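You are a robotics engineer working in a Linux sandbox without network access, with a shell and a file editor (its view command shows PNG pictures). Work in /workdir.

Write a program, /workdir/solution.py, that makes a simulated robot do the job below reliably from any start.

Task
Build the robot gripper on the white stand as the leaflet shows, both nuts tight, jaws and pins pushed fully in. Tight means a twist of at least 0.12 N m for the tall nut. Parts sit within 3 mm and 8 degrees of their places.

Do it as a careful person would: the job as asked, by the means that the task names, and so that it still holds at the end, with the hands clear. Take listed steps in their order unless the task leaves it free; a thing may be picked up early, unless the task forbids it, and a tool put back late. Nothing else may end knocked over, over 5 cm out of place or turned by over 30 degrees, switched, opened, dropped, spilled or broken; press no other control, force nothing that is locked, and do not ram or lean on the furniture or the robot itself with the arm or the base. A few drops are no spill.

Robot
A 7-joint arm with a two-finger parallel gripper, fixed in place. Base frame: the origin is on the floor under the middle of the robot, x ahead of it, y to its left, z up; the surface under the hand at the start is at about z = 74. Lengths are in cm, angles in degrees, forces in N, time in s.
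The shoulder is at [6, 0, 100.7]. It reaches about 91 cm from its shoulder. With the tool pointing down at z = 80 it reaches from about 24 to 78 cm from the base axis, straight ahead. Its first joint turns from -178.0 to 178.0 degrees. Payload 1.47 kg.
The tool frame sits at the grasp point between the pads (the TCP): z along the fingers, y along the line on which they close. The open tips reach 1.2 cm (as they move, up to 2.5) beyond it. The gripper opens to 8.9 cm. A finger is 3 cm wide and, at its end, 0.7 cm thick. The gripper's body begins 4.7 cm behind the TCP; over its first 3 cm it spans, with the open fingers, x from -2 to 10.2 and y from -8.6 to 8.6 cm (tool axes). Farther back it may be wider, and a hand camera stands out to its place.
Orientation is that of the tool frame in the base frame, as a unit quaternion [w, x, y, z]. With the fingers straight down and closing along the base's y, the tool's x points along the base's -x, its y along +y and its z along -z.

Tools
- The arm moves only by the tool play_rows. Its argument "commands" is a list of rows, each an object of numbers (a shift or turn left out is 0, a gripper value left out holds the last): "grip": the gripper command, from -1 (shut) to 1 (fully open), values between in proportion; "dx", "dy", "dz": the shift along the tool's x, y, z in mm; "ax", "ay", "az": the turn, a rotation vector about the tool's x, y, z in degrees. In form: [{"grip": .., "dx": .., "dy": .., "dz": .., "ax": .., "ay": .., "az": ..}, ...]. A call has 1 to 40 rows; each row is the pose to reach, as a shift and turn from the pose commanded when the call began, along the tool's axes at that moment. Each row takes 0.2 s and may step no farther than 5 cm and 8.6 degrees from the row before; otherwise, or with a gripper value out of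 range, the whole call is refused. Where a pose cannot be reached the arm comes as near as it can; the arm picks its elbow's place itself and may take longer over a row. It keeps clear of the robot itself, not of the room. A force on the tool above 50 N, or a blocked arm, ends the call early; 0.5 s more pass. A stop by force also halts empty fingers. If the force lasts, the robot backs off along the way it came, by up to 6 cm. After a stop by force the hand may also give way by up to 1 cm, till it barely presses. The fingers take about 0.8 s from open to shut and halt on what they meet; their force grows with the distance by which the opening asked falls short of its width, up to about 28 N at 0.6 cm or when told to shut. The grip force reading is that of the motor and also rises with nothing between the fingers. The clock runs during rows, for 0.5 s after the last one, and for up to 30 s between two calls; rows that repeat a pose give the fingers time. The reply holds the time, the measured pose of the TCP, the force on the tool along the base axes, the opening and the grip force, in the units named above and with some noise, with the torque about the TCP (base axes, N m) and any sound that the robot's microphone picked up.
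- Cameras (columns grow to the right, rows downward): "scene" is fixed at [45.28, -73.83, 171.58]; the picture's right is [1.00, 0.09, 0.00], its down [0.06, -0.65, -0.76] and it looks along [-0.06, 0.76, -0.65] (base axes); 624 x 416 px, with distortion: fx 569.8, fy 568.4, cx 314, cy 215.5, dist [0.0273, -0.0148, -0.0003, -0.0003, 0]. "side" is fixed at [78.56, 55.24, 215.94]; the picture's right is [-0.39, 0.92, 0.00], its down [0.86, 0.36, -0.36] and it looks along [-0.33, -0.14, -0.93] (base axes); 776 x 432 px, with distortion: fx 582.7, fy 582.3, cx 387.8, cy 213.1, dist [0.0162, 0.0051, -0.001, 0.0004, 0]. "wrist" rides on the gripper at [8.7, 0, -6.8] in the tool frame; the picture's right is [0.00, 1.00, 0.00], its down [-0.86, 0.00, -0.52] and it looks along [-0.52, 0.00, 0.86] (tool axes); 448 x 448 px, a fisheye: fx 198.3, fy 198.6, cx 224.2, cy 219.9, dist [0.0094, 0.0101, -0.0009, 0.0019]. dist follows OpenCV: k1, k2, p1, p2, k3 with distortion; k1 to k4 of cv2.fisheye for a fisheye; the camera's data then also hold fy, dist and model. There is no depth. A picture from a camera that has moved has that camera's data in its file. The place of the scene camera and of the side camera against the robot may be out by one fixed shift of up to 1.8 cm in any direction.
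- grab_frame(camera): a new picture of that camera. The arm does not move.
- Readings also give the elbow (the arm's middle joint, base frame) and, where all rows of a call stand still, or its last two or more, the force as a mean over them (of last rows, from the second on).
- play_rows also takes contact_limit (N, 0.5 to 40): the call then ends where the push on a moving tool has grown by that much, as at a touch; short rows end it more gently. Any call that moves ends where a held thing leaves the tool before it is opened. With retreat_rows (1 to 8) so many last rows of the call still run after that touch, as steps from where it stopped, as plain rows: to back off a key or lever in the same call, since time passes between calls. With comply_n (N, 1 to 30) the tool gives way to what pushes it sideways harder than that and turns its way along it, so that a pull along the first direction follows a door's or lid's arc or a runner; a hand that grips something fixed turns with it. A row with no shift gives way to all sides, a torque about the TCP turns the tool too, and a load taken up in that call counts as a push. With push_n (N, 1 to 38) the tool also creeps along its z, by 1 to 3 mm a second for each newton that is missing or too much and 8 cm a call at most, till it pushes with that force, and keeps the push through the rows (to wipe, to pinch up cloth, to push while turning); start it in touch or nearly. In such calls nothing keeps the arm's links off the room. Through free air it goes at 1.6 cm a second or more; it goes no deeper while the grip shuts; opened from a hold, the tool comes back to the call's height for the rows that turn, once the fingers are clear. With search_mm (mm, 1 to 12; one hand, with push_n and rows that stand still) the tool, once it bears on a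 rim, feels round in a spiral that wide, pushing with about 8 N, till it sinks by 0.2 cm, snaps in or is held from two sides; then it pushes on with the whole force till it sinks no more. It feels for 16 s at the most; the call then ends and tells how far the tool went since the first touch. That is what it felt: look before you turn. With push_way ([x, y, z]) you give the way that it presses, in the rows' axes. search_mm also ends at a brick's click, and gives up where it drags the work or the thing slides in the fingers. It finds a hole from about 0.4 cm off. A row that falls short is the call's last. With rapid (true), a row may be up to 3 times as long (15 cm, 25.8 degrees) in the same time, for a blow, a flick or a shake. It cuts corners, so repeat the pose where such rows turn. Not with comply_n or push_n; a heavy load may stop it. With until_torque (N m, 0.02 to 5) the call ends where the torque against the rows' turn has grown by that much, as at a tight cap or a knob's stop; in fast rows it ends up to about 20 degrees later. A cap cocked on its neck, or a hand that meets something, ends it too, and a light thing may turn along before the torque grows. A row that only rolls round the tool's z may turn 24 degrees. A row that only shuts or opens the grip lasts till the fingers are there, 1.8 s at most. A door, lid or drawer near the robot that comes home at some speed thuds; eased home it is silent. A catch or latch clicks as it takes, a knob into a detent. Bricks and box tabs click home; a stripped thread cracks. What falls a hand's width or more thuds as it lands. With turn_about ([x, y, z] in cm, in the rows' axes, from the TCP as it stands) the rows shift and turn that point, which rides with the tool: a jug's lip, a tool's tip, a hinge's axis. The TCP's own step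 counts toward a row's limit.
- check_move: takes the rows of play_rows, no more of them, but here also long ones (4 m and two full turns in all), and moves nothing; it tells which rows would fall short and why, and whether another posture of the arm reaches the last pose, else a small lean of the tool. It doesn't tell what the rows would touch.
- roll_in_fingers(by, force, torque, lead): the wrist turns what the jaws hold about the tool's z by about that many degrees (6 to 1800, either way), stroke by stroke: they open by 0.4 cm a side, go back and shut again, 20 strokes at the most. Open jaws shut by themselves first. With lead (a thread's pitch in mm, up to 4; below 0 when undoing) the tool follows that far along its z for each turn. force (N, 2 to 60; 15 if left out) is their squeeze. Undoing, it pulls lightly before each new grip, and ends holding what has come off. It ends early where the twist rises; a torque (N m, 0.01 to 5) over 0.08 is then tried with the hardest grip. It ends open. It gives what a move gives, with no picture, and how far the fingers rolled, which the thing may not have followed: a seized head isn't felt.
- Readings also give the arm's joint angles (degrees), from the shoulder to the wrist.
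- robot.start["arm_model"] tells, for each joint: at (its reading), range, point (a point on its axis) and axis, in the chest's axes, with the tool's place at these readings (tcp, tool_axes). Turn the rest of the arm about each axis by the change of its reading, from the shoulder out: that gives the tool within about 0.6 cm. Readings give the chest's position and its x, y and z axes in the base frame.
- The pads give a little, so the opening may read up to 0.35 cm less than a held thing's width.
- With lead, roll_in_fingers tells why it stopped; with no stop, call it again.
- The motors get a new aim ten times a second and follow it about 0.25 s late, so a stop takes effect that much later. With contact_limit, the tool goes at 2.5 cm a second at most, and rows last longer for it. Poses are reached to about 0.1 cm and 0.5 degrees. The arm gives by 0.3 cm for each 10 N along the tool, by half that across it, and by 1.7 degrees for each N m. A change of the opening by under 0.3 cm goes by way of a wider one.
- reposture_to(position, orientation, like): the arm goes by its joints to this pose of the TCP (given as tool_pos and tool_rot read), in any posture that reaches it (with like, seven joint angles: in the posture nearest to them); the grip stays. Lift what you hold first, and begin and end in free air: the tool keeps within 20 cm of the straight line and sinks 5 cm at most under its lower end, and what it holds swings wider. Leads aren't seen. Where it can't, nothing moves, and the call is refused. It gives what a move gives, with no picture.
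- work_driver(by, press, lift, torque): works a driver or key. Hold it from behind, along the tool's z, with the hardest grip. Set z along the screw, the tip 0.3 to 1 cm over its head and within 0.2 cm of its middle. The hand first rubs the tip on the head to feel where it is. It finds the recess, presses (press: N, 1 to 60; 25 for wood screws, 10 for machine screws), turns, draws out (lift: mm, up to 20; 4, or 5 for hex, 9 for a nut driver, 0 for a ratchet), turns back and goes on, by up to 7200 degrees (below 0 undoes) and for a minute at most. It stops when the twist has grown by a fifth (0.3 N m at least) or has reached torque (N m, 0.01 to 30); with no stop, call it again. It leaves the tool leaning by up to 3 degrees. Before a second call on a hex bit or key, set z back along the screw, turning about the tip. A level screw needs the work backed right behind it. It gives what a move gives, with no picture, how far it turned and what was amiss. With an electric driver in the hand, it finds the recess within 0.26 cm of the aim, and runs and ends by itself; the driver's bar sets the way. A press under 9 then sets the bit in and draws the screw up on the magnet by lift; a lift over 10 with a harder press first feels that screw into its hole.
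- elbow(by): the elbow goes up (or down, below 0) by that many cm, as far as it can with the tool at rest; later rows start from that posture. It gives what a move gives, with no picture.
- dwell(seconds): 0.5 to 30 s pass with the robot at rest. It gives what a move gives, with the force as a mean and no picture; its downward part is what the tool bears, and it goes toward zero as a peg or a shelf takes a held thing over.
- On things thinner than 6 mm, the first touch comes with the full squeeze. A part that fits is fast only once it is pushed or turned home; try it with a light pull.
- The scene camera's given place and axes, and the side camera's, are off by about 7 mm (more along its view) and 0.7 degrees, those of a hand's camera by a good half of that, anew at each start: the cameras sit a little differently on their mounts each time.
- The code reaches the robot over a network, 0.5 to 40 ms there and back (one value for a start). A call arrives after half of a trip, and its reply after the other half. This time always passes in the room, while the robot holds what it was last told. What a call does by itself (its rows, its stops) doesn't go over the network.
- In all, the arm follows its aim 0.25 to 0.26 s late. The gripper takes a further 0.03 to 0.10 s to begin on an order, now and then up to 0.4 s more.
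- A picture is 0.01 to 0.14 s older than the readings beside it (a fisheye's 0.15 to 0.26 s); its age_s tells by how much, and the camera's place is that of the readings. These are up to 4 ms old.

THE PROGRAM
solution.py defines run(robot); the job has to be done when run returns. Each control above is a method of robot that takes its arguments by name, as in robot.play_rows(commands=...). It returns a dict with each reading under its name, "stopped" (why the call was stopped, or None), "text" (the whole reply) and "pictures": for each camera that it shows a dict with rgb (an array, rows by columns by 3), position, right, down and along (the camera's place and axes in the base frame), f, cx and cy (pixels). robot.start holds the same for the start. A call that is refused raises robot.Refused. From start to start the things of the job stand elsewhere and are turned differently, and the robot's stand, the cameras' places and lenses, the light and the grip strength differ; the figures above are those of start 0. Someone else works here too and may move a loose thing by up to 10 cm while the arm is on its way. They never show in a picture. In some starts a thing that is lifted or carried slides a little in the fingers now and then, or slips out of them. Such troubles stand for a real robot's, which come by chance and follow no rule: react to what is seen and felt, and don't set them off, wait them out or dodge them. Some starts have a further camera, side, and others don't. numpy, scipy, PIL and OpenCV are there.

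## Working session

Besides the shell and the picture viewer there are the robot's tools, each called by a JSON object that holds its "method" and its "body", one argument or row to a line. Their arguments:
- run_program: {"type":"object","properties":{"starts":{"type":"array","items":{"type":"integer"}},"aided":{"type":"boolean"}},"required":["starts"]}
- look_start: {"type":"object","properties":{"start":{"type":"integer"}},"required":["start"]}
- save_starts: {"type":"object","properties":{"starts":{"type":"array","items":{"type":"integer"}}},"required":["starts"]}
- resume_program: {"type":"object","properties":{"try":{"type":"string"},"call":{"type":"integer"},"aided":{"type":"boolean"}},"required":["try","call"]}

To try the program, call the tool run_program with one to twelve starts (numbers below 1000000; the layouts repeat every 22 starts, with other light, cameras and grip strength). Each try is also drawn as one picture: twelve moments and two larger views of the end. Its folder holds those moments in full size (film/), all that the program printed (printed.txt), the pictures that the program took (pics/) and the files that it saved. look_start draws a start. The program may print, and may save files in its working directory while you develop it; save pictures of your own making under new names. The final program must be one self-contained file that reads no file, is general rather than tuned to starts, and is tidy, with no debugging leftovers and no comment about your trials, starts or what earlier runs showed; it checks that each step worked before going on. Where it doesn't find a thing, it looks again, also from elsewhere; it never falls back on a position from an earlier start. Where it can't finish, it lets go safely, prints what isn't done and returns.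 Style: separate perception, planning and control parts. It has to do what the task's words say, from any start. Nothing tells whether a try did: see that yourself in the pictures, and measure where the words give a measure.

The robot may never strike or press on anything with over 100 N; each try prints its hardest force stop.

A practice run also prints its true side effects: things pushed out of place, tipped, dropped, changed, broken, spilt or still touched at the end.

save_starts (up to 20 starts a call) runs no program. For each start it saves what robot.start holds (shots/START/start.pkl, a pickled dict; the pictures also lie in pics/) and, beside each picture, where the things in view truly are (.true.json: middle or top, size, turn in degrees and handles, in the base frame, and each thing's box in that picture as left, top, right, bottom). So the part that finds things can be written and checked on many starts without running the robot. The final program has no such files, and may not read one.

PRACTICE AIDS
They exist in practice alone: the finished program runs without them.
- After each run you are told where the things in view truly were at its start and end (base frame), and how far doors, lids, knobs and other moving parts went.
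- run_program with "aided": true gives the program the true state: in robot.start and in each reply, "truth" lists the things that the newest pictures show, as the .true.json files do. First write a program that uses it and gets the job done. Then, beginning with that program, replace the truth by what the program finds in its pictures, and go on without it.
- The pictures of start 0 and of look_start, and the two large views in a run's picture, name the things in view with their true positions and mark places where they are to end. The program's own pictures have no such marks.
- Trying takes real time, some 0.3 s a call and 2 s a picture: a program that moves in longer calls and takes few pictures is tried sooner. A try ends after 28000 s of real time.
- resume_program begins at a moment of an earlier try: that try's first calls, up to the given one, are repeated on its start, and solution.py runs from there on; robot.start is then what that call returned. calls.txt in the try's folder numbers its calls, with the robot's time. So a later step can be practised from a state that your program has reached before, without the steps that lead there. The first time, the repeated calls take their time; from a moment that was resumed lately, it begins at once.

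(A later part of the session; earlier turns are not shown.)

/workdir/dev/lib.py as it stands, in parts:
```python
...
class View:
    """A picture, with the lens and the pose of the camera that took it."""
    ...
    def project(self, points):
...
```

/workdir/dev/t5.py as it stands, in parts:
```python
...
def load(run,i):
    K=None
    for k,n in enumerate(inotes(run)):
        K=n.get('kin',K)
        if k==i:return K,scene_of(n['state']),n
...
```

```bash
cd /workdir && ls runs/022_start2005/pics | tail -5; cat runs/022_start2005/pics/$(ls runs/022_start2005/pics | grep json | tail -1) | head -c 900; echo; cat dev/sheet.py; grep -n "PIN" src/11_shapes.py; cat src/21_locate.py
```

```text
993_wrist.png
996_wrist.json
996_wrist.png
999_wrist.json
999_wrist.png
{"position": [45.31, 2.98, 101.04], "right": [-0.7068, 0.7074, -0.0002], "down": [0.6053, 0.605, 0.5173], "along": [0.366, 0.3655, -0.8559], "f": 198.3, "cx": 224.2, "cy": 219.9, "fy": 198.6, "dist": [0.0094, 0.0101, -0.0009, 0.0019], "model": "fisheye", "age_s": 0.187}
import sys,glob,cv2,numpy as np,json
run=sys.argv[1];fs=sorted(f for f in glob.glob(f'/workdir/runs/{run}/pics/*_wrist.png'))
fs=sorted(fs,key=lambda f:int(f.split('/')[-1].split('_')[0]))
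ims=[]
for i in map(int,sys.argv[2:]):
    im=cv2.imread(fs[i]);j=json.load(open(fs[i][:-3]+'json'))
    cv2.putText(im,f"{i} {np.round(j['position']).astype(int)}",(4,16),0,.5,(0,255,255),1);ims.append(cv2.resize(im,(400,400)))
while len(ims)%4:ims.append(ims[0]*0)
cv2.imwrite('/workdir/pics/v.png',np.vstack([np.hstack(ims[i:i+4]) for i in range(0,len(ims),4)]))
76:PIN = Solid(
COLOUR_WEIGHT = 1.2
CHANCE_SUPPORT = 0.3
NEAR_SIGHT_BIAS = 0.08      # by how much a thing between the fingers seems higher than it is
LEVEL_ONLY = np.diag([3.0, 3.0, 1e9, 1e9, 1e9, 3.0])


@dataclass
class Fit:
    """A pose of a part, with the evidence for it in total and as a share of what is possible."""
    pose: np.ndarray
    score: float
    edges: float
    colour: float
    shown: float

    @property
    def quality(self):
        return 0.7 * self.edges + 0.3 * self.colour


@cache
def attitudes(kind, lean):
    """Turns of a part that leave it within an angle of one of its ways of lying."""
    step = np.clip(np.degrees(0.9 / kind.solid.reach), 8, 20)
    if kind.symmetry == ROUND:
        ups = rotate(turn(np.arange(step, 180, step)[:, None] * Y), Z[None])[:, 0]
    else:
        ups = sphere_points(int(41253 / (1.3 * step) ** 2))
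        ups = ups[ups[:, 0] + ups[:, 1] >= 0] if kind.symmetry == 2 else ups
    off = np.min([angle_between(ups, rest) for rest in kind.rests], axis=0)
    turns = []
    for up in [*kind.rests, *ups[(off <= lean) & (off > 0.4 * step)]]:
        period = 360
        if abs(up[2]) > 0.999:
            period = 360 / kind.symmetry if kind.symmetry else step
        yaws = np.linspace(0, period, round(period / step), endpoint=False)
        turns.append(turn(yaws[:, None] * Z) @ turn(swing(up, Z)))
    return np.vstack(turns)


def usual_lean(kind):
    """How far a part leans that rests on a mat's edge or the like."""
    return min(40, 120 / kind.solid.reach)


class Finder:
    """Finds the pose of one kind of part in some views, given what else is known to be there."""

    def __init__(self, kind, views, scene, *without):
        self.kind, self.solid, self.views, self.scene = kind, kind.solid, views, scene
        self.materials = sorted({block.material for block in self.solid.filled})
        self.others, self.skyline = scene.things(*without), scene.skyline(*without)
        self.likeness = {}
        for view in views:
            expected = view.expected_materials(scene, *without)
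            self.likeness[view] = np.array([view.likeness(m, expected) for m in self.materials])

    def search(self, around, radius, lean, guesses=()):
        """The best fit with the part's mark within a radius of a place."""
        supports = [partial(self.scene.ground, shrink=1)]
        under = around + 0.6 * self.solid.reach * sphere_points(30)
        if np.mean(self.skyline(under) > self.scene.ground(under) + 0.3) > 0.1:
            supports.append(self.skyline)
        poses = np.vstack([self._scan(around, radius, lean, support) for support in supports])
        for keep, reaches in ((14, (0.45, 0.35, 0.3)), (8, (0.3, 0.2, 0.15))):
            poses = self._align(poses, reaches)
            poses = poses[np.argsort(-self._scores(poses)[0])[:keep]]
        finalists = []
        for pose in poses:
            if len(finalists) < 4 and not any(self.alike(pose, other) for other in finalists):
                finalists.append(pose)
        fits = [self.polish(pose) for pose in (*finalists, *guesses)]
        return max(fits, key=lambda fit: fit.score)

    def polish(self, pose):
        """The fit next to a pose; a part that seems to lie flat is taken to lie exactly so."""
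        if self.kind.reversible and pose[2, 2] < 0:
            pose = pose @ turn_about(self.solid.middle, 180 * X)
        pose = refine(self.solid, pose, self.views, hidden_by=self.others)
        fit = self.judge(pose)
        up = pose[2, :3]
        rest = self.kind.nearest_rest(up)
        level = turn_about(apply(pose, self.solid.middle), swing(rotate(pose, rest), Z)) @ pose
        height = self._height_over_ground(level)
        if angle_between(up, rest) < 9 and abs(height) < 0.3:
            level = refine(self.solid, shift(0, 0, -height) @ level, self.views, (2, 1.5, 1.5),
                           LEVEL_ONLY, self.others)
            flat = self.judge(level)
            flat.score += 0.08 * abs(flat.score)
            if flat.score > fit.score or angle_between(up, rest) * self.solid.reach < 4:
                return flat
        return fit

    def judge(self, pose):
        """The fit at just this pose, with a discount if a part is unlikely to lie so."""
        fit = self.evidence(pose)
        points = apply(pose, self.solid.points)
        sunk, afloat = -self._height_over_ground(pose), (points[:, 2] - self.skyline(points)).min()
        doubt = np.clip(0.5 * (sunk - 0.2), 0, 0.5) + np.clip(0.2 * (afloat - 0.2), 0, 0.25)
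        doubt += 0.03 * (pose[2, 2] < -0.5)
        fit.score -= doubt * abs(fit.score)
        return fit

    def evidence(self, pose):
        return self.fits(pose[None])[0]

    def fits(self, poses):
        return [Fit(*values) for values in zip(poses, *self._scores(poses, exact=True))]

    def alike(self, a, b, distance=0.3, angle=12):
        """Whether two poses put the part in much the same place."""
        apart = np.linalg.norm(apply(a, self.solid.middle) - apply(b, self.solid.middle))
        return apart < distance and attitude_difference(self.kind, a, b) < angle

    def _height_over_ground(self, pose):
        points = apply(pose, self.solid.points)
        return (points[:, 2] - self.scene.ground(points, 2)).min()

    def _sketch(self, view, poses, exact=False):
        """The outline and the faces that a view has of the part at each pose."""
        eyes = apply(inverse(poses), view.eye[None])[:, 0]
        if exact:
            outline, faces = self.solid.outline(eyes), self.solid.faces(eyes, 500)
            outline = [a[:, outline[2].any(0)] for a in outline]
        else:
            nearest = ((eyes - self.solid.middle) @ VIEW_DIRECTIONS.T).argmax(1)
            outline, faces = ([a[nearest] for a in sketch] for sketch in self.solid.sketches)
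        return ((apply(poses, outline[0]), rotate(poses, outline[1]), outline[2]),
                (apply(poses, faces[0]), np.searchsorted(self.materials, faces[1][..., 0]), faces[2]))

    def _scan(self, around, radius, lean, support):
        """Tries attitudes on a grid of places, resting on a support; gives the best poses."""
        pitch = 0.22 + 0.04 * self.solid.reach
        steps = np.arange(-round(radius / pitch), round(radius / pitch) + 1) * pitch
        offsets = lattice(steps, steps, [0]).reshape(-1, 3)
        offsets = offsets[np.linalg.norm(offsets, axis=1) < radius + pitch / 2]
        turns = shift(around) @ attitudes(self.kind, lean) @ shift(-self.kind.mark)
        scores, poses = [], []
        for batch in np.array_split(turns, min(len(turns), 1 + len(turns) * len(offsets) // 2500)):
            points = apply(batch, self.solid.points[:160]).astype(np.float32)
            lowest = np.argsort(points[..., 2], axis=1)[:, :80 if self.solid.high[2] > 2 else None]
            points = np.take_along_axis(points, lowest[..., None], 1)[:, None]
            ground = support(points[..., :2] + offsets[:, None, :2].astype(np.float32))
            moves = offsets + (ground - points[..., 2]).max(-1)[..., None] * Z
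            total = sum(self._scan_view(view, batch, moves, around) for view in self.views)
            best = np.argsort(-total, axis=1)[:, :1 + 8 // len(turns)]
            index = np.arange(len(batch))[:, None], best
            scores.append(total[index].ravel())
            poses.append((shift(moves[index]) @ batch[:, None]).reshape(-1, 4, 4))
        return np.vstack(poses)[np.argsort(-np.concatenate(scores))[:48 if lean else 20]]

    def _scan_view(self, view, poses, moves, around):
        usual = np.median(moves, axis=1)
        (points, tangents, lengths), (spots, materials, areas) = self._sketch(view, shift(usual) @ poses)
        height, width = view.usable.shape

        def cells(pixels):
            pixels = np.round(pixels).astype(np.int32)
            return pixels[..., 1] * width + pixels[..., 0]

        moved = cells(view.project(around + moves) - view.project(around + usual)[:, None])[..., None]
        pixels = view.project(points)
        way = view.project(points + 0.02 * tangents) - pixels
        direction = np.round(np.arctan2(way[..., 1], way[..., 0]) / np.pi * EDGE_DIRECTIONS)
        plane = (direction % EDGE_DIRECTIONS).astype(np.int32) * (height * width)
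        tolerance = 0.7 + 0.15 * view.focal[0] / np.linalg.norm(around - view.eye)
        worth = np.r_[np.exp(-0.5 * (np.arange(255) / 8 / tolerance) ** 2) - 0.4, 0].astype(np.float32)
        edges = worth[view.edge_distances.take((plane + cells(pixels))[:, None] + moved, mode="clip")]
        plane = materials.astype(np.int32) * (height * width)
        colours = self.likeness[view].take((plane + cells(view.project(spots)))[:, None] + moved,
                                           mode="clip")
        return (edges @ lengths[..., None].astype(np.float32)
                + COLOUR_WEIGHT * colours @ areas[..., None].astype(np.float32))[..., 0]

    def _align(self, poses, reaches):
        """Draws many poses at once toward the edges that lie within each reach in turn."""
        for reach in reaches:
            pivots = apply(poses, self.solid.middle[None])
            matrix, right = np.tile(6.0 * np.eye(6), (len(poses), 1, 1)), 0
            for view in self.views:
                span = max(1.5, reach * view.focal[0] / np.linalg.norm(pivots[0] - view.eye))
                rows, offsets, weights = edge_equations(view, *self._sketch(view, poses)[0],
                                                        pivots, span)
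                weighted = np.swapaxes(rows * weights[..., None], 1, 2)
                matrix, right = matrix + weighted @ rows, right + weighted @ offsets[..., None]
            poses = nudge(1.3 * np.linalg.solve(matrix, right)[..., 0], pivots[:, 0]) @ poses
        return poses

    def _scores(self, poses, exact=False):
        """For each pose: the score, and the shares of its edges found, of its faces rightly
        coloured and of its edges in the pictures."""
        found = length = colour = area = whole = 1e-6
        for view in self.views:
            (points, tangents, lengths), (spots, materials, areas) = self._sketch(view, poses, exact)
            whole += lengths.sum(1)
            if exact:
                lengths = lengths * in_sight(points, view.eye, self.others)
                areas = areas * in_sight(spots, view.eye, self.others)
            _, offsets, distinct, shown = view.match_edges(points, tangents, 1.5)
            found += (lengths * distinct * np.exp(-0.5 * (offsets / 0.8) ** 2)).sum(1)
            length += (lengths * shown).sum(1)
            pixels = view.project(spots)
            for index, likeness in enumerate(self.likeness[view]):
                colour += (areas * (materials == index) * look_up(likeness, pixels)).sum(1)
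            area += (areas * view.shows(pixels)).sum(1)
        score = (found - CHANCE_SUPPORT * length + COLOUR_WEIGHT * colour) / len(self.views)
        return score, found / (length + 0.1), colour / (area + 0.01), length / whole


def attitude_difference(kind, a, b):
    """The angle between two poses of a part, not counting turns that change nothing."""
    if kind.symmetry == ROUND:
        return angle_between(a[:3, 2], b[:3, 2])
    return min(separation(a, b @ turn(360 / kind.symmetry * i * Z))[1] for i in range(kind.symmetry))


def best_views(views, point, count):
    """A few views that show a point from near by and from different sides."""
    views = [view for view in views
             if view.shows(view.project(point + 1.5 * sphere_points(12))).mean() > 0.8]
    chosen = []
    while views and len(chosen) < count:
        def merit(view):
            apart = min([angle_between(view.eye - point, other.eye - point) for other in chosen] + [50])
            return (10 + apart) / np.linalg.norm(view.eye - point) ** 2

        chosen.append(max(views, key=merit))
        views.remove(chosen[-1])
    return chosen


def likely_places(kind, views, scene, count, ruled_out):
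    """The places on the table where the views show most of a kind's material that nothing known
    accounts for, each with the strength of that sign."""
    cell = 0.4
    places = apply(scene.stand, lattice(np.arange(-58, 58, cell), np.arange(-20, 36, cell), [0])[:, :, 0])
    places[..., 2] = cv2.medianBlur(np.float32(scene.skyline(*scene.loose())(places)), 5)
    heights = sorted({round(float(kind.mark @ up - (kind.solid.points @ up).min()), 1)
                      for up in kind.rests[:2]})
    signs, weights = np.zeros((2, len(heights)) + places.shape[:2], np.float32)
    for view in views:
        likeness = view.likeness(kind.material, view.expected_materials(scene))
        distances = np.linalg.norm(places - view.eye, axis=-1)
        near = distances < 2.1 * (view.eye[2] - TABLE_Z)
        for index, height in enumerate(heights):
            pixels = view.project(places[near] + height * Z)
            weight = view.shows(pixels) * (30 / distances[near]) ** 2
            signs[index, near] += weight * (look_up(likeness, pixels) + 1) / 2
            weights[index, near] += weight
    size = np.sort(kind.solid.high - kind.solid.low)[1]
    signs = cv2.GaussianBlur((signs / (weights + 0.15)).max(0) ** 2, (0, 0), 0.25 * size / cell)
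    if scene.leaflet is not None:
        signs[LEAFLET.distance(apply(inverse(scene.leaflet), places)) < 0.5] = 0
    for place in ruled_out:
        signs[np.linalg.norm(places[..., :2] - place[:2], axis=-1) < 2] = 0
    found = []
    for _ in range(count):
        index = np.unravel_index(signs.argmax(), signs.shape)
        found.append((places[index] + heights[-1] * Z, signs[index]))
        signs[np.linalg.norm(places[..., :2] - places[index][:2], axis=-1) < 1 + 0.6 * size] = 0
    return found


def overlap(kind, pose, scene, without=None):
    """The share of a part at a pose that would lie inside of, or right on, other known things."""
    points = apply(pose, kind.solid.points[:200])
    return np.any([solid.distance(apply(inverse(where), points)) < 0.08
                   for solid, where in scene.things(without) if solid not in MATS], axis=0).mean()


SURE_QUALITY = 0.58
LEAST_QUALITY = 0.33
ABSENT_QUALITY = 0.1
SURE_EDGES = 0.55
LEAST_EDGES = 0.47
ABSENT_EDGES = 0.38


def presence(kind, fit):
    """How plainly a part shows on the stand. Bare metal mirrors the parts round it there, so that
    its colour tells nothing."""
    return fit.edges if kind.material == METAL else fit.quality


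def spot(kind, views, scene, ruled_out=()):
    """The best fit of a part of this kind that the scene does not hold yet, or None."""
    places = likely_places(kind, views, scene, 5, ruled_out)
    finders = [(place, Finder(kind, best_views(views, place, 4), scene))
               for place, sign in places if sign > max(0.04, 0.3 * places[0][1])]
    best = None
    for lean, (place, finder) in product((0, usual_lean(kind)), finders):
        if len(finder.views) < 2:
            continue
        fit = finder.search(place, 0.5 + 0.25 * kind.solid.reach, lean)
        if overlap(kind, fit.pose, scene) < 0.25 and (best is None or fit.score > best.score):
            best = fit
            if best.quality > SURE_QUALITY:
                break
    return best if best and best.quality > LEAST_QUALITY else None


def slide_in_fingers(kind, pose, view, scene):
    """The pose of a held part, if the hand's camera shows that it has slid down or along between
    the pads, or tipped there; otherwise None."""
    closing = view.tool[:3, 1]
    down = unit(closing * closing[2] - Z)
    ways, slides, tips = lattice((0, 90, -90), np.arange(-0.12, 2.5, 0.06), (-15, -8, 0, 8, 15)
                                 ).reshape(-1, 3, 1).transpose(1, 0, 2)
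    moves = slides * rotate(turn(ways * closing), down[None])[:, 0]
    poses = shift(moves) @ turn_about(apply(pose, kind.solid.middle), tips * closing) @ pose
    finder = Finder(kind, [view], scene)
    merits = np.array([[fit.quality] for batch in np.split(poses, 3)
                       for fit in finder.fits(shift(-NEAR_SIGHT_BIAS * down) @ batch)])
    merits -= 0.007 * np.abs(tips) + 0.04 * slides + 0.03 * (ways != 0)
    best = merits.argmax()
    if merits[best] < merits[(slides < 0.15) & (tips == 0)].max() + 0.02 or slides[best] < 0.15:
        return None
    return poses[best]
```

```bash
cd /workdir && sed -n 70,110p src/11_shapes.py; cat src/20_views.py | sed -n 1,175p; cat > dev/zoom.py <<'P'
# zoom.py RUN_startN x y z [from to] : crops of the nearest wrist pictures round a point
import sys,glob,cv2,numpy as np,json
from lib import *
run=sys.argv[1];p=np.array(list(map(float,sys.argv[2:5])))
a,b=(int(sys.argv[5]),int(sys.argv[6])) if len(sys.argv)>5 else (0,10**6)
n=int(sys.argv[7]) if len(sys.argv)>7 else 8
half=float(sys.argv[8]) if len(sys.argv)>8 else 4
fs=sorted(glob.glob(f'/workdir/runs/{run}/pics/*_wrist.png'),key=lambda f:int(f.split('/')[-1].split('_')[0]))
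c=[]
for f in fs:
    i=int(f.split('/')[-1].split('_')[0])
    if not a<=i<=b: continue
    j=json.load(open(f[:-3]+'json'))
    d=p-j['position']
    if d@j['along']/np.linalg.norm(d)>0.6: c.append((np.linalg.norm(d),i,f,j))
c=sorted(sorted(c,key=lambda x:x[0])[:n],key=lambda x:x[1])
ims=[]
for d,i,f,j in c:
    j['rgb']=cv2.imread(f)[...,::-1]
    v=View(j);px=v.project(p);h=half*198/d
    M=np.array([[150/h,0,150-px[0]*150/h],[0,150/h,150-px[1]*150/h]])
    im=cv2.warpAffine(cv2.imread(f),M,(300,300),flags=cv2.INTER_CUBIC)
    cv2.putText(im,f"{i} d{d:.0f}",(4,16),0,.5,(0,255,255),1);ims.append(im)
while len(ims)%4:ims.append(ims[0]*0)
cv2.imwrite('/workdir/pics/v.png',np.vstack([np.hstack(ims[i:i+4]) for i in range(0,len(ims),4)]))
P
cd dev && python3 zoom.py 022_start2005 53.1 19.0 76.8 780 2000 && cp ../pics/v.png ../pics/a.png && python3 zoom.py 022_start2012 53.5 14.0 76.8 780 2000 && python3 -c "
import cv2,numpy as np
cv2.imwrite('../pics/v.png',np.vstack([cv2.imread('../pics/a.png'),cv2.imread('../pics/v.png')]))"
```

```text
FINGER = Solid(
    Block(BLACK, (2.2, 2.1), [0, 2.6]),
    Block(BLACK, (1.3, 2.1), [2.3, 4.6], at=(-0.45, 0, 0)),
    Block(BLACK, (0.7, 1.3), [4.4, 6.15, (6.3, -0.12)], at=(-0.45, 0, 0)),
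    Block(HOLE, (1.3, 1.3), [(0, 0.15), 0.15, 1.85]),
    rod(HOLE, 0.7, [-1.05, 1.05], at=(0, 0, 0.85), axes=ALONG_Y))
PIN = Solid(
    rod(METAL, 0.45, [(0, -0.12), 0.15, 2.7]),
    rod(RED, 1.38, [2.5, 3.95, (4.1, -0.15)]))
PAD = Solid(
    Block(ORANGE, (2.0, 2.2), [0, 2.0], at=(-0.2, 0, 0)),
    Block(HOLE, (0.76, 1.36), [(0, 0.15), 0.15, 2.0]),
    Block(HOLE, (0.5, 2.0), [(-1.2, 0.7), -0.78], at=(0, 0, 1.0), axes=ALONG_X))


OPEN_GAP = 8.9
CAMERA_IN_TOOL = shift(8.65, 0, -6.82) @ turn(-31.15 * Y) @ turn(90 * Z)


def tip_reach(gap):
    """How far the fingertips lie beyond the TCP; the fingers swing on links 5.5 cm long."""
    return np.sqrt(5.5 ** 2 - (gap / 2 - 0.9) ** 2) - 2.97


def hand_boxes(gap):
    """The robot's hand as boxes in the tool frame, each a low and a high corner. Only the half
    at positive y is given, and the first box is the finger's plate."""
    finger = [(1.6, 0.7, 0.0, 4.3), (1.3, 1.05, 0.5, 4.3), (1.1, 1.5, 1.0, 5.0),
              (1.0, 2.4, 3.8, 6.0), (1.0, 3.4, 5.2, 7.5), (0.7, 4.2, 7.0, 10.5)]
    tip = tip_reach(gap)
    boxes = [((-half, gap / 2, tip - end), (half, gap / 2 + thickness, tip - begin))
             for half, thickness, begin, end in finger]
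    palm, body = ((-2.1, 0, -8), (2.1, 5.4, -4.7)), ((-5.9, 0, -15), (3.8, 5.4, -7.7))
    camera, stalk = ((7.3, 0, -10.4), (11.2, 1.7, -6)), ((3.8, 0, -13.5), (8, 0.7, -9))
    wrist = ((-4.5, 0, -30), (4.5, 4.5, -15))
    return np.array(boxes + [palm, body, camera, stalk, wrist], np.float32)


def box_points(box, spacing):
    """Points all through a box, its corners among them."""
    return lattice(*(np.linspace(a, b, 2 + int((b - a) / spacing)) for a, b in box.T)).reshape(-1, 3)
# ======================================================================================
# Perception
# ======================================================================================

EDGE_CONTRAST = 4.0
EDGE_DIRECTIONS = 8
TONE_SCALE = 32

# Colours are logarithmic and relative to the mats' grey: lightness, warmth and greenness, with
# the bluish tint of shade taken out. A material is a mixture of (share, mean, spread).
COLOUR_AXES = (np.array([[1 / 3, 1, -0.5], [1 / 3, 0, 1], [1 / 3, -1, -0.5]])
               @ np.array([[1, -0.45, 0.16], [0, 1, 0], [0, 0, 1]]))
COLOUR_BINS = (np.arange(-2.4, 0.9, 0.12), np.arange(-1.4, 1.5, 0.025), np.arange(-0.45, 0.4, 0.0125))
MATERIAL_COLOURS = {
    TABLE: [(0.7, (-0.22, -0.02, 0.11), (0.16, 0.04, 0.02)),
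            (0.3, (-0.5, -0.04, 0.14), (0.25, 0.05, 0.02))],
    MAT: [(0.85, (-0.02, 0.0, 0.0), (0.17, 0.035, 0.014)),
          (0.15, (-0.45, 0.05, 0.0), (0.25, 0.05, 0.02))],
    METAL: [(0.3, (-0.63, -0.06, 0.03), (0.3, 0.11, 0.05)),
            (0.45, (-0.16, -0.09, 0.0), (0.23, 0.06, 0.018)),
            (0.25, (0.3, -0.18, 0.02), (0.18, 0.06, 0.02))],
    BLACK: [(0.55, (-1.25, 0.0, 0.02), (0.45, 0.1, 0.06)),
            (0.45, (-0.9, -0.11, 0.0), (0.33, 0.065, 0.022))],
    SLATE: [(0.47, (-1.0, -0.13, 0.01), (0.36, 0.1, 0.035)),
            (0.53, (-0.32, -0.13, 0.0), (0.29, 0.055, 0.017))],
    BLUE: [(0.4, (-0.4, -0.9, 0.07), (0.25, 0.22, 0.05)),
           (0.6, (-0.44, -1.24, 0.16), (0.25, 0.15, 0.04))],
    ORANGE: [(0.5, (-0.8, 1.25, -0.06), (0.35, 0.38, 0.05)),
             (0.5, (-0.2, 0.95, -0.04), (0.2, 0.26, 0.035))],
    YELLOW: [(0.45, (-0.5, 1.3, 0.32), (0.27, 0.2, 0.06)),
             (0.55, (-0.29, 0.8, 0.18), (0.27, 0.22, 0.05))],
    BRASS: [(0.78, (-0.4, 0.58, 0.08), (0.33, 0.17, 0.04)),
            (0.17, (0.16, 0.28, 0.09), (0.2, 0.16, 0.05)),
            (0.05, (0.4, -0.09, 0.04), (0.15, 0.08, 0.025))],
    RED: [(0.6, (-0.45, 0.75, -0.33), (0.28, 0.2, 0.1)),
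          (0.4, (-0.66, 1.15, -0.45), (0.28, 0.18, 0.07))],
    PAPER: [(0.7, (0.2, -0.05, 0.02), (0.2, 0.06, 0.02)),
            (0.3, (-0.5, 0.1, 0.0), (0.6, 0.3, 0.05))],
    ROOM: [(1.0, (-0.3, -0.3, 0.04), (0.4, 0.2, 0.04)),
           (0.7, (-1.2, -0.1, 0.02), (0.4, 0.12, 0.05)),
           (0.5, (0.0, -0.12, 0.01), (0.3, 0.07, 0.02))]}


def look_up(image, pixels, interpolation=cv2.INTER_LINEAR):
    """The image's values at any array of pixels."""
    flat = pixels.reshape(-1, 2).astype(np.float32)
    padded = np.pad(flat, ((0, 256 - len(flat) % 256), (0, 0))).reshape(-1, 256, 2)
    values = cv2.remap(image, padded, None, interpolation, borderMode=cv2.BORDER_REPLICATE)
    values = values.reshape((-1,) + image.shape[2:])[:len(flat)]
    return values.reshape(pixels.shape[:-1] + image.shape[2:])


def colour_of(rgb):
    return np.log(rgb + np.float32(10)) @ COLOUR_AXES


@cache
def colour_density(material):
    """How likely a material is to show each colour of the COLOUR_BINS."""
    colours = lattice(*COLOUR_BINS).reshape(-1, 3)
    return sum(share / np.prod(spread) * (1 + (((colours - mean) / spread) ** 2).sum(1) / 9) ** -6
               for share, mean, spread in MATERIAL_COLOURS[material]).astype(np.float32)


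@cache
def stray_density():
    """The same for whatever may show where something else is expected."""
    return (0.15 * (colour_density(TABLE) + colour_density(MAT)) + 0.05
            + 0.02 * sum(map(colour_density, MATERIAL_COLOURS)))


class View:
    """A picture, with the lens and the pose of the camera that took it."""

    def __init__(self, picture):
        self.rgb = np.ascontiguousarray(picture["rgb"], np.uint8)
        u, _, v = np.linalg.svd(np.column_stack([picture[k] for k in ("right", "down", "along")]))
        self.given_pose = shift(picture["position"])
        self.given_pose[:3, :3] = u @ v
        self.pose = self.given_pose
        self.tool = None
        self.grey = None
        self.focal = np.array([picture["f"], picture.get("fy", picture["f"])])
        self.centre = np.array([picture["cx"], picture["cy"]])
        self.distortion = np.array(picture.get("dist", np.zeros(5)))
        self.fisheye = picture.get("model") == "fisheye"
        self.usable = np.zeros(self.rgb.shape[:2], np.uint8)
        self.usable[2:-2, 2:-2] = 1
        if self.fisheye:
            size = np.array(self.usable.shape)
            offsets = lattice(*map(np.arange, size)) - size / 2
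            self.usable[np.linalg.norm(offsets, axis=-1) > size.min() / 2 - 6] = 0

    @property
    def eye(self):
        return self.pose[:3, 3]

    def project(self, points):
        x, y, z = np.moveaxis((points - self.eye) @ self.pose[:3, :3], -1, 0)
        k = self.distortion
        if self.fisheye:
            r = np.hypot(x, y) + 1e-9
            t = np.arctan2(r, z)
            s = t * t
            scale = t * (1 + s * (k[0] + s * (k[1] + s * (k[2] + s * k[3])))) / r
            u, v = x * scale, y * scale
        else:
            x, y = (np.clip(w / np.maximum(z, 1e-3), -1.5, 1.5) for w in (x, y))
            s = x * x + y * y
            scale = 1 + s * (k[0] + s * (k[1] + s * k[4]))
            u = x * scale + 2 * k[2] * x * y + k[3] * (s + 2 * x * x)
            v = y * scale + 2 * k[3] * x * y + k[2] * (s + 2 * y * y)
        return np.stack([u, v], -1) * self.focal + self.centre

    def shows(self, pixels):
        return look_up(self.usable, pixels, cv2.INTER_NEAREST)

    def paint(self, image, points, value, convex=True):
        """Fills the hull of these points, or the loop through them, in an image."""
        pixels = np.round(np.clip(self.project(points), -2000, 2000) * 8).astype(np.int32)
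        cv2.fillPoly(image, [cv2.convexHull(pixels) if convex else pixels], value, shift=3)

    def ride_on_hand(self, tcp, gap, mount_error):
        """Places the hand's camera by the reading of the TCP, and marks what the hand hides."""
        self.tool = self.given_pose @ inverse(CAMERA_IN_TOOL)
        self.tool[:3, 3] = tcp
        self.given_pose = self.tool @ CAMERA_IN_TOOL
        self.pose = self.given_pose @ mount_error
        free = np.ones_like(self.usable)
        for box, side in product(hand_boxes(gap)[:7], (1, -1)):
            self.paint(free, apply(self.tool, box_points(box, 1.5) * (1, side, 1)), 0)
        free[int(0.87 * len(free)):] = 0
        self.usable &= cv2.erode(free, np.ones((5, 5), np.uint8))

    def expected_materials(self, scene, *without):
        """The material that each pixel would show if only the known things were there."""
        image = np.full(self.usable.shape, ROOM, np.uint8)
        self.paint(image, apply(scene.stand, TABLE_RIM), TABLE, convex=False)
        for solid, pose in scene.things(*without):
            for material, rings in solid.rings:
                if solid.reach > 12:
                    for ring in rings:
                        self.paint(image, apply(pose, ring), material, convex=False)
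                if solid.reach <= 12 or material == PAPER:
                    self.paint(image, apply(pose, np.vstack(rings)), material)
        return image

    @cached_property
    def colour_bins(self):
        colours = colour_of(cv2.GaussianBlur(self.rgb.astype(np.float32), (0, 0), 0.6)) - self.grey
        cells = [np.round((colours[..., i] - bins[0]) / (bins[1] - bins[0])).astype(int)
                 for i, bins in enumerate(COLOUR_BINS)]
        return np.ravel_multi_index(cells, tuple(map(len, COLOUR_BINS)), "clip").astype(np.int32)

    def likeness(self, material, expected):
        """From -1 to 1, how much more each pixel looks like a material than like the expected."""
        other = stray_density()[self.colour_bins]
        for known in np.flatnonzero(np.bincount(expected.ravel())):
            where = expected == known
            other[where] += colour_density(known)[self.colour_bins[where]] * (0.8 if known <= MAT else 2)
        own = colour_density(material)[self.colour_bins]
        return (own - other) / (own + other) * self.usable

    @cached_property
    def tones(self):
        """Brightness and two colour differences."""
        tones = cv2.cvtColor(self.rgb.astype(np.float32), cv2.COLOR_RGB2YCrCb)
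        tones = cv2.GaussianBlur(tones * np.float32([1, 1.3, 1.3]), (0, 0), 0.5)
        return np.round(tones * TONE_SCALE).astype(np.int16)

    @cached_property
    def edge_distances(self):
        """For each edge direction, the distance to the nearest such edge in eighths of a pixel."""
        gx, gy = (cv2.Sobel(self.tones, cv2.CV_16S, *order, scale=1 / 8) for order in ((1, 0), (0, 1)))
        level = EDGE_CONTRAST * TONE_SCALE
```

View /workdir/pics/v.png

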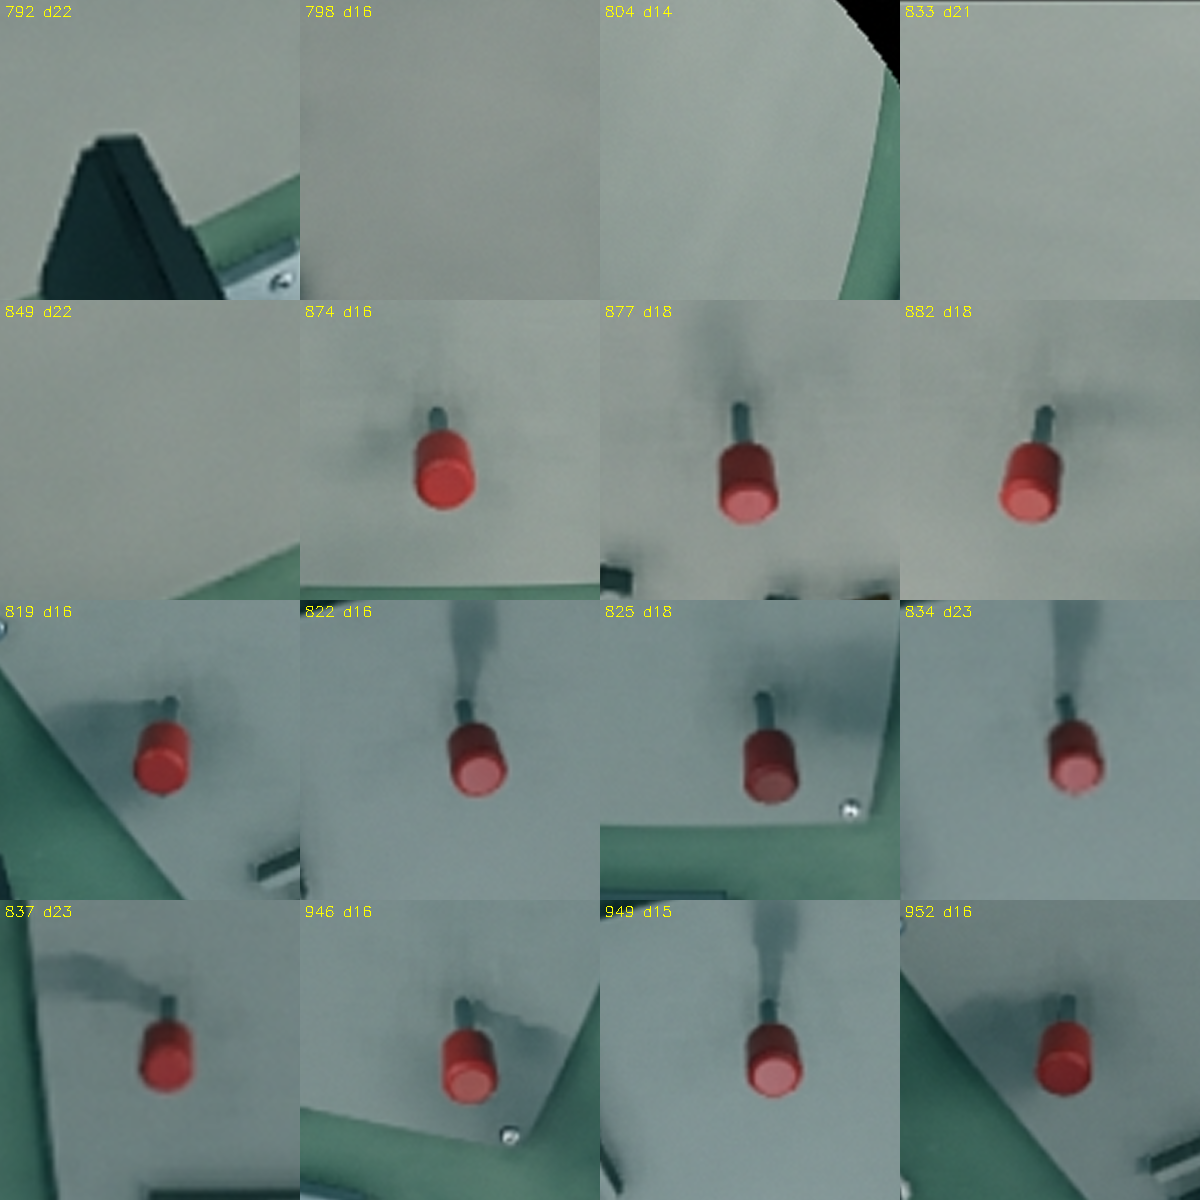

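```bash
cd /workdir && cat src/32_steps.py; sed -n 845,876p runs/022_start2005/calls.txt | tr '\n' ';'
```

```text
@dataclass(eq=False)
class Step:
    """One step of the leaflet: a part goes to its seat, which is given in the frame of the part
    that an earlier step has fitted, or else in the stand's."""
    title: str
    kind: str
    seat: np.ndarray
    travel: float                  # from where the part may first touch to where it is let go
    support: str = None
    way: tuple = (0, 0, -1)        # the direction in which it goes in
    push: float = 8.0
    drop: float = 0.0              # how far from its seat it is let go
    rise: float = 0.0              # from how much higher it comes, to clear a ledge
    screwed: bool = False
    tail: tuple = None             # where to push a part that has to be fully in
    slant: float = 42              # from how far off the vertical the result is best seen

    def seat_in(self, scene):
        return self._base(scene) @ self.seat

    def way_in(self, scene):
        return rotate(self._base(scene), np.array(self.way, float))

    def stand_off(self, scene):
        """The vector from where the part is let go to where its way in begins."""
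        return self.rise * Z - (self.travel + STAND_OFF) * self.way_in(scene)

    def misfit(self, part, scene):
        """How far a part is short of its seat, how far beside its way there, and how far turned."""
        seat, way = self.seat_in(scene), self.way_in(scene)
        offset = apply(seat, part.kind.solid.middle) - part.middle
        return (offset @ way, np.linalg.norm(np.cross(offset, way)),
                attitude_difference(part.kind, part.pose, seat))

    def is_seated(self, part, scene):
        short, beside, turned = self.misfit(part, scene)
        return -0.3 < short < (0.7 if self.tail else 0.25) and beside < 0.3 and turned < 8

    def is_near(self, part, scene):
        """Whether a part is, or was when last seen, so near its seat that it may be in it."""
        if part.pose is not None:
            return self.has_begun(part, scene)
        return (part.last_seen is not None
                and np.linalg.norm((part.last_seen - self.seat_in(scene)[:3, 3])[:2]) < 5)

    def has_begun(self, part, scene):
        """Whether a part is on its way in."""
        short, beside, turned = self.misfit(part, scene)
        return -0.5 < short < self.travel + self.drop - 0.3 and beside < 0.4 and turned < 15

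    def poses_on_way(self, scene):
        """The poses that the part goes through, from its seat outward."""
        shorts = np.arange(0, self.travel + self.drop + 0.2, 0.3)
        return shift(-shorts[:, None] * self.way_in(scene)) @ self.seat_in(scene)

    def squared(self, pose, scene):
        """The seat, moved sideways as far as a measured pose is, and on the studs also turned so."""
        kind, seat = KINDS[self.kind], self.seat_in(scene)
        pose = min(equivalents(kind, pose), key=lambda pose: separation(pose, seat)[1])
        yaw = rotation_vector(pose @ inverse(seat)) * Z * (self.support is None)
        middle = apply(seat, kind.solid.middle)
        return (shift((apply(pose, kind.solid.middle) - middle) * (1, 1, 0))
                @ turn_about(middle, yaw) @ seat)

    def stack(self, scene):
        """The titles of this step and of the finished ones whose parts ride on its part."""
        return [self.title] + [title for step in STEPS
                               if step.support == self.title and step.title in scene.fitted
                               for title in step.stack(scene)]

    def slide(self, scene, inward):
        """Takes account of the fitted part having slid along its way, with what rides on it."""
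        move = shift(inward * self.way_in(scene))
        for title in self.stack(scene):
            scene.fitted[title].pose = move @ scene.fitted[title].pose

    def pushing_pose(self, kinematics, scene):
        """The pose in which the edge of the shut fingers touches the seated part from behind."""
        way = self.way_in(scene)
        touch = apply(self.seat_in(scene), self.tail)
        tool = frame(np.cross(Z, way), -Z, touch - 1.55 * way + (tip_reach(0) - 0.4) * Z)
        tools = np.array([tool, tool @ HALF_TURN])
        return tools[kinematics.postures(tools)[1].argmin()]

    def _base(self, scene):
        return scene.fitted[self.support].pose if self.support else scene.stand


HALF_TURN = turn(180 * Z)
JAW_SEAT, PIN_SEAT = shift(2.3, 0, 0.67), shift(0, 1.45, 0.85) @ turn(90 * X)
JAW_TAIL, PIN_TAIL = (1.7, 0, 1.95), (0, 0, 4.1)
STEPS = (
    Step("adapter plate", "adapter", shift(0, 0, 0), 6.95),
    Step("gasket", "gasket", shift(0, 0, 1.1), 5.15, push=0, drop=0.7),
    Step("housing", "housing", shift(0, 0, 1.31), 5.65),
    Step("sensor", "sensor", shift(BOSS) @ shift(0, 0, 0.45), 1.72, "housing"),
    Step("spring", "spring", shift(0, 0, 0.6), 0.7, "housing", push=0, drop=2.3, slant=18),
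    Step("piston", "piston", shift(0, 0, 2.2), 1.4, "housing", push=4, slant=25),
    Step("jaw guide", "guide", shift(0, 0, 4.94), 2.0),
    Step("front nut", "nut", shift(STUDS[0]) @ shift(0, 0, 5.6), 0.7, drop=0.65, screwed=True),
    Step("back nut", "nut", shift(STUDS[1]) @ shift(0, 0, 5.6), 0.7, drop=0.65, screwed=True),
    Step("right jaw", "jaw", JAW_SEAT, 3.7, "jaw guide", (-1, 0, 0), 14, rise=0.6, tail=JAW_TAIL),
    Step("left jaw", "jaw", HALF_TURN @ JAW_SEAT, 3.7, "jaw guide", (1, 0, 0), 14, rise=0.6, tail=JAW_TAIL),
    Step("right finger", "finger", shift(0, 0, 2.25), 1.75, "right jaw", push=12),
    Step("left finger", "finger", shift(0, 0, 2.25), 1.75, "left jaw", push=12),
    Step("right pin", "pin", PIN_SEAT, 2.5, "right finger", (0, 1, 0), 14, tail=PIN_TAIL),
    Step("left pin", "pin", HALF_TURN @ PIN_SEAT, 2.5, "left finger", (0, -1, 0), 14, tail=PIN_TAIL),
    Step("right pad", "pad", shift(-0.45, 0, 4.6), 1.7, "right finger", push=14),
    Step("left pad", "pad", shift(-0.45, 0, 4.6), 1.7, "left finger", push=14))

STAND_OFF = 2.0
EASY_COST = 4.5
REGRASP_COST = 2.0
RELEASE_HEIGHTS = (0, 0.4, 0.8)


@dataclass
class Move:
    """What to do next: a part's transfer, to its seat or only to a better place on the table."""
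    part: Part
    transfer: Transfer
    final: bool = False


class Planner:
    """Chooses the moves that bring the parts to their seats."""

    def __init__(self, kinematics, scene):
        self.kinematics, self.scene = kinematics, scene

    def part_for(self, step):
        """The part to use for a step: of two alike, the one nearer to the seat."""
        seat = step.seat_in(self.scene)[:3, 3]
        parts = [part for part in self.scene.parts
                 if part.kind.name == step.kind and part not in self.scene.fitted.values()]
        return min(parts, key=lambda part: -1 if part.pose is None else np.linalg.norm(part.middle - seat))

    def next_move(self, step, part):
        """The move that brings a step's part to its seat, or else one that prepares for that."""
        seat_pose = step.seat_in(self.scene)
        if step.has_begun(part, self.scene):
            transfer = plan_transfer(self._source(part), self._seat(step, part))
            return transfer and Move(part, self._without_turning(part, transfer), True)
        for other in self._in_the_way(part, part.pose, 5 * Z) + self._in_the_way(
                part, seat_pose, -(step.travel + step.drop + 1) * step.way_in(self.scene)):
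            if transfer := self.set_aside(other):
                return Move(other, transfer)
        source, seat = self._source(part), self._seat(step, part)
        direct = plan_transfer(source, seat)
        if direct and direct.cost < EASY_COST:
            return Move(part, direct, True)
        if transfer := self._set_ready(part, source, seat, direct.cost if direct else np.inf):
            return Move(part, transfer)
        if direct:
            return Move(part, direct, True)
        if transfer := self._tip_up(part, source, seat) or self._turn_over(part, source, seat):
            return Move(part, transfer)

        def nearness(other):
            return min(np.linalg.norm(other.middle - place) for place in (part.middle, seat_pose[:3, 3]))

        for other in sorted(self.scene.loose(), key=nearness):
            if other is not part and nearness(other) < 6 + other.kind.solid.reach:
                if transfer := self.set_aside(other):
                    return Move(other, transfer)
        transfers = list(islice(self._to_free_spots(part, source, part.kind.rests), 6))
        return Move(part, transfers[CHANCE.integers(len(transfers))]) if transfers else None

    def set_aside(self, part):
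        """A transfer to a free spot that leaves the part as nearly upright as one grasp can."""
        return next(self._to_free_spots(part, self._source(part), part.kind.rests), None)

    def put_back(self, part, tool, in_hand, width):
        """A hold with which the part in the hand can be left on a free spot."""
        choices = inverse(in_hand)[None], np.array([width]), np.zeros(1)
        places = self._free_poses(part, tool[:3, 3], (*part.kind.rests, -in_hand[2, :3]))
        holds = (self._site(part, shift(height * Z) @ poses, choices=choices).hold(0)
                 for poses, height in product(places, RELEASE_HEIGHTS))
        return next(filter(None, holds), None)

    def will_be_walled_in(self, part):
        """Whether a part lies so near the stand that the growing gripper will hinder its taking."""
        if np.linalg.norm((part.middle - self.scene.stand[:3, 3])[:2]) > 10 + part.kind.solid.reach:
            return False
        later = Scene(self.scene.stand, self.scene.leaflet, [part])
        planner = Planner(self.kinematics, later)
        now = planner.set_aside(part)
        last = max(index for index, step in enumerate(STEPS) if step.kind == part.kind.name)
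        for step in STEPS[:last]:
            later.fitted[step.title] = Part(KINDS[step.kind], step.seat_in(later))
            later.parts.append(later.fitted[step.title])
        then = planner.set_aside(part)
        return now is not None and (then is None or then.cost > now.cost + 1)

    def _site(self, part, poses, **options):
        return Site(self.kinematics, Obstacles(self.scene, part), part.kind, poses, **options)

    def _source(self, part):
        return self._site(part, equivalents(part.kind, part.pose), misses=part.misses)

    def _seat(self, step, part):
        way = step.way_in(self.scene)
        poses = equivalents(part.kind, shift(-step.drop * way) @ step.seat_in(self.scene))
        site = self._site(part, poses, way=step.stand_off(self.scene),
                          steepest=1 if step.screwed else STEEPEST_LEAN)
        if step.screwed:
            site.costs[np.abs(site.grasps[:, 0, 3]) > 0.01] = np.inf
        return site

    @staticmethod
    def _without_turning(part, transfer):
        """The transfer with the part taken from the same side as it is left."""
        leave = transfer.leave
        pose = shift(part.middle - apply(leave.part, part.kind.solid.middle)) @ leave.part
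        return replace(transfer, take=replace(leave, part=pose, tool=pose @ inverse(leave.part) @ leave.tool))

    def _free_poses(self, part, origin, rests):
        spots = list(free_spots(self.kinematics, self.scene, part, origin, 3))
        return [resting_poses(part.kind, rest, spot, self.scene.stand)
                for rest, spot in product(rests, spots)]

    def _to_free_spots(self, part, source, rests, limit=np.inf):
        """Transfers that leave a part on a free spot, each in a clearly different way."""
        for poses in self._free_poses(part, part.middle, rests) if source.is_open() else ():
            while len(poses) and (transfer := self._to_poses(part, source, poses, limit)):
                yield transfer
                poses = poses[[attitude_difference(part.kind, pose, transfer.leave.part) > 70
                               for pose in poses]]

    def _to_poses(self, part, source, poses, limit):
        """A transfer to one of some poses or, if that allows a much better grasp, to just over it."""
        best = None
        for height in RELEASE_HEIGHTS:
            best = plan_transfer(source, self._site(part, shift(height * Z) @ poses), limit) or best
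            limit = min(limit, best.cost if best else np.inf) - 1.2
            if limit < 3:
                break
        return best

    def _after(self, part, transfer):
        return self._site(part, equivalents(part.kind, settled(part.kind, transfer.leave.part, self.scene)))

    def _set_ready(self, part, source, seat, limit=np.inf, up=Z):
        """A transfer to a free spot from where the part goes to its seat well under a cost limit."""
        transfers = self._to_free_spots(part, source, [up], limit + 1)
        return next((transfer for transfer in islice(transfers, 6)
                     if plan_transfer(self._after(part, transfer), seat, limit - REGRASP_COST)), None)

    def _tip_up(self, part, source, seat):
        """The same where the hand cannot turn the part all the way: it is left to fall on its foot."""
        lean = turn(part.kind.steadiness * unit(swing(Z, part.pose[2, :3])))
        return self._set_ready(part, source, seat, up=rotate(lean, Z))

    def _turn_over(self, part, source, seat):
        """A transfer to a free spot from where one more sets the part ready."""
        transfers = self._to_free_spots(part, source, part.kind.rests)
        return next((transfer for transfer in islice(transfers, 18 if seat.is_open() else 0)
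                     if self._set_ready(part, self._after(part, transfer), seat)), None)

    def _in_the_way(self, part, pose, way):
        """The loose parts that this one would upset if it moved from a pose along a way."""
        points = apply(pose, part.kind.solid.points[:300]) + np.linspace(0.1, 1, 10)[:, None, None] * way
        return [other for other in self.scene.loose() if other is not part
                and np.linalg.norm((other.middle - pose[:3, 3])[:2]) < 14
                and other.kind.solid.distance(apply(inverse(other.pose), points)).min() < -0.08]
845 1590.3 s dwell;846 1590.3 s grab_frame;847 1591.5 s reposture_to;848 1592.5 s dwell;849 1592.5 s grab_frame;850 1593.9 s reposture_to;851 1594.9 s dwell;852 1594.9 s grab_frame;853 1599.1 s reposture_to;854 1600.1 s dwell;855 1600.1 s grab_frame;856 1601.5 s reposture_to;857 1602.5 s dwell;858 1602.5 s grab_frame;859 1603.8 s reposture_to;860 1604.8 s dwell;861 1604.8 s grab_frame;862 1606.0 s reposture_to;863 1607.0 s dwell;864 1607.0 s grab_frame;865 1608.5 s reposture_to;866 1609.6 s dwell;867 1609.6 s grab_frame;868 1619.0 s reposture_to;869 1620.0 s dwell;870 1620.0 s grab_frame;871 1622.1 s reposture_to;872 1623.1 s dwell;873 1623.1 s grab_frame;874 1630.7 s reposture_to;875 1631.7 s dwell;876 1631.7 s grab_frame;
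```

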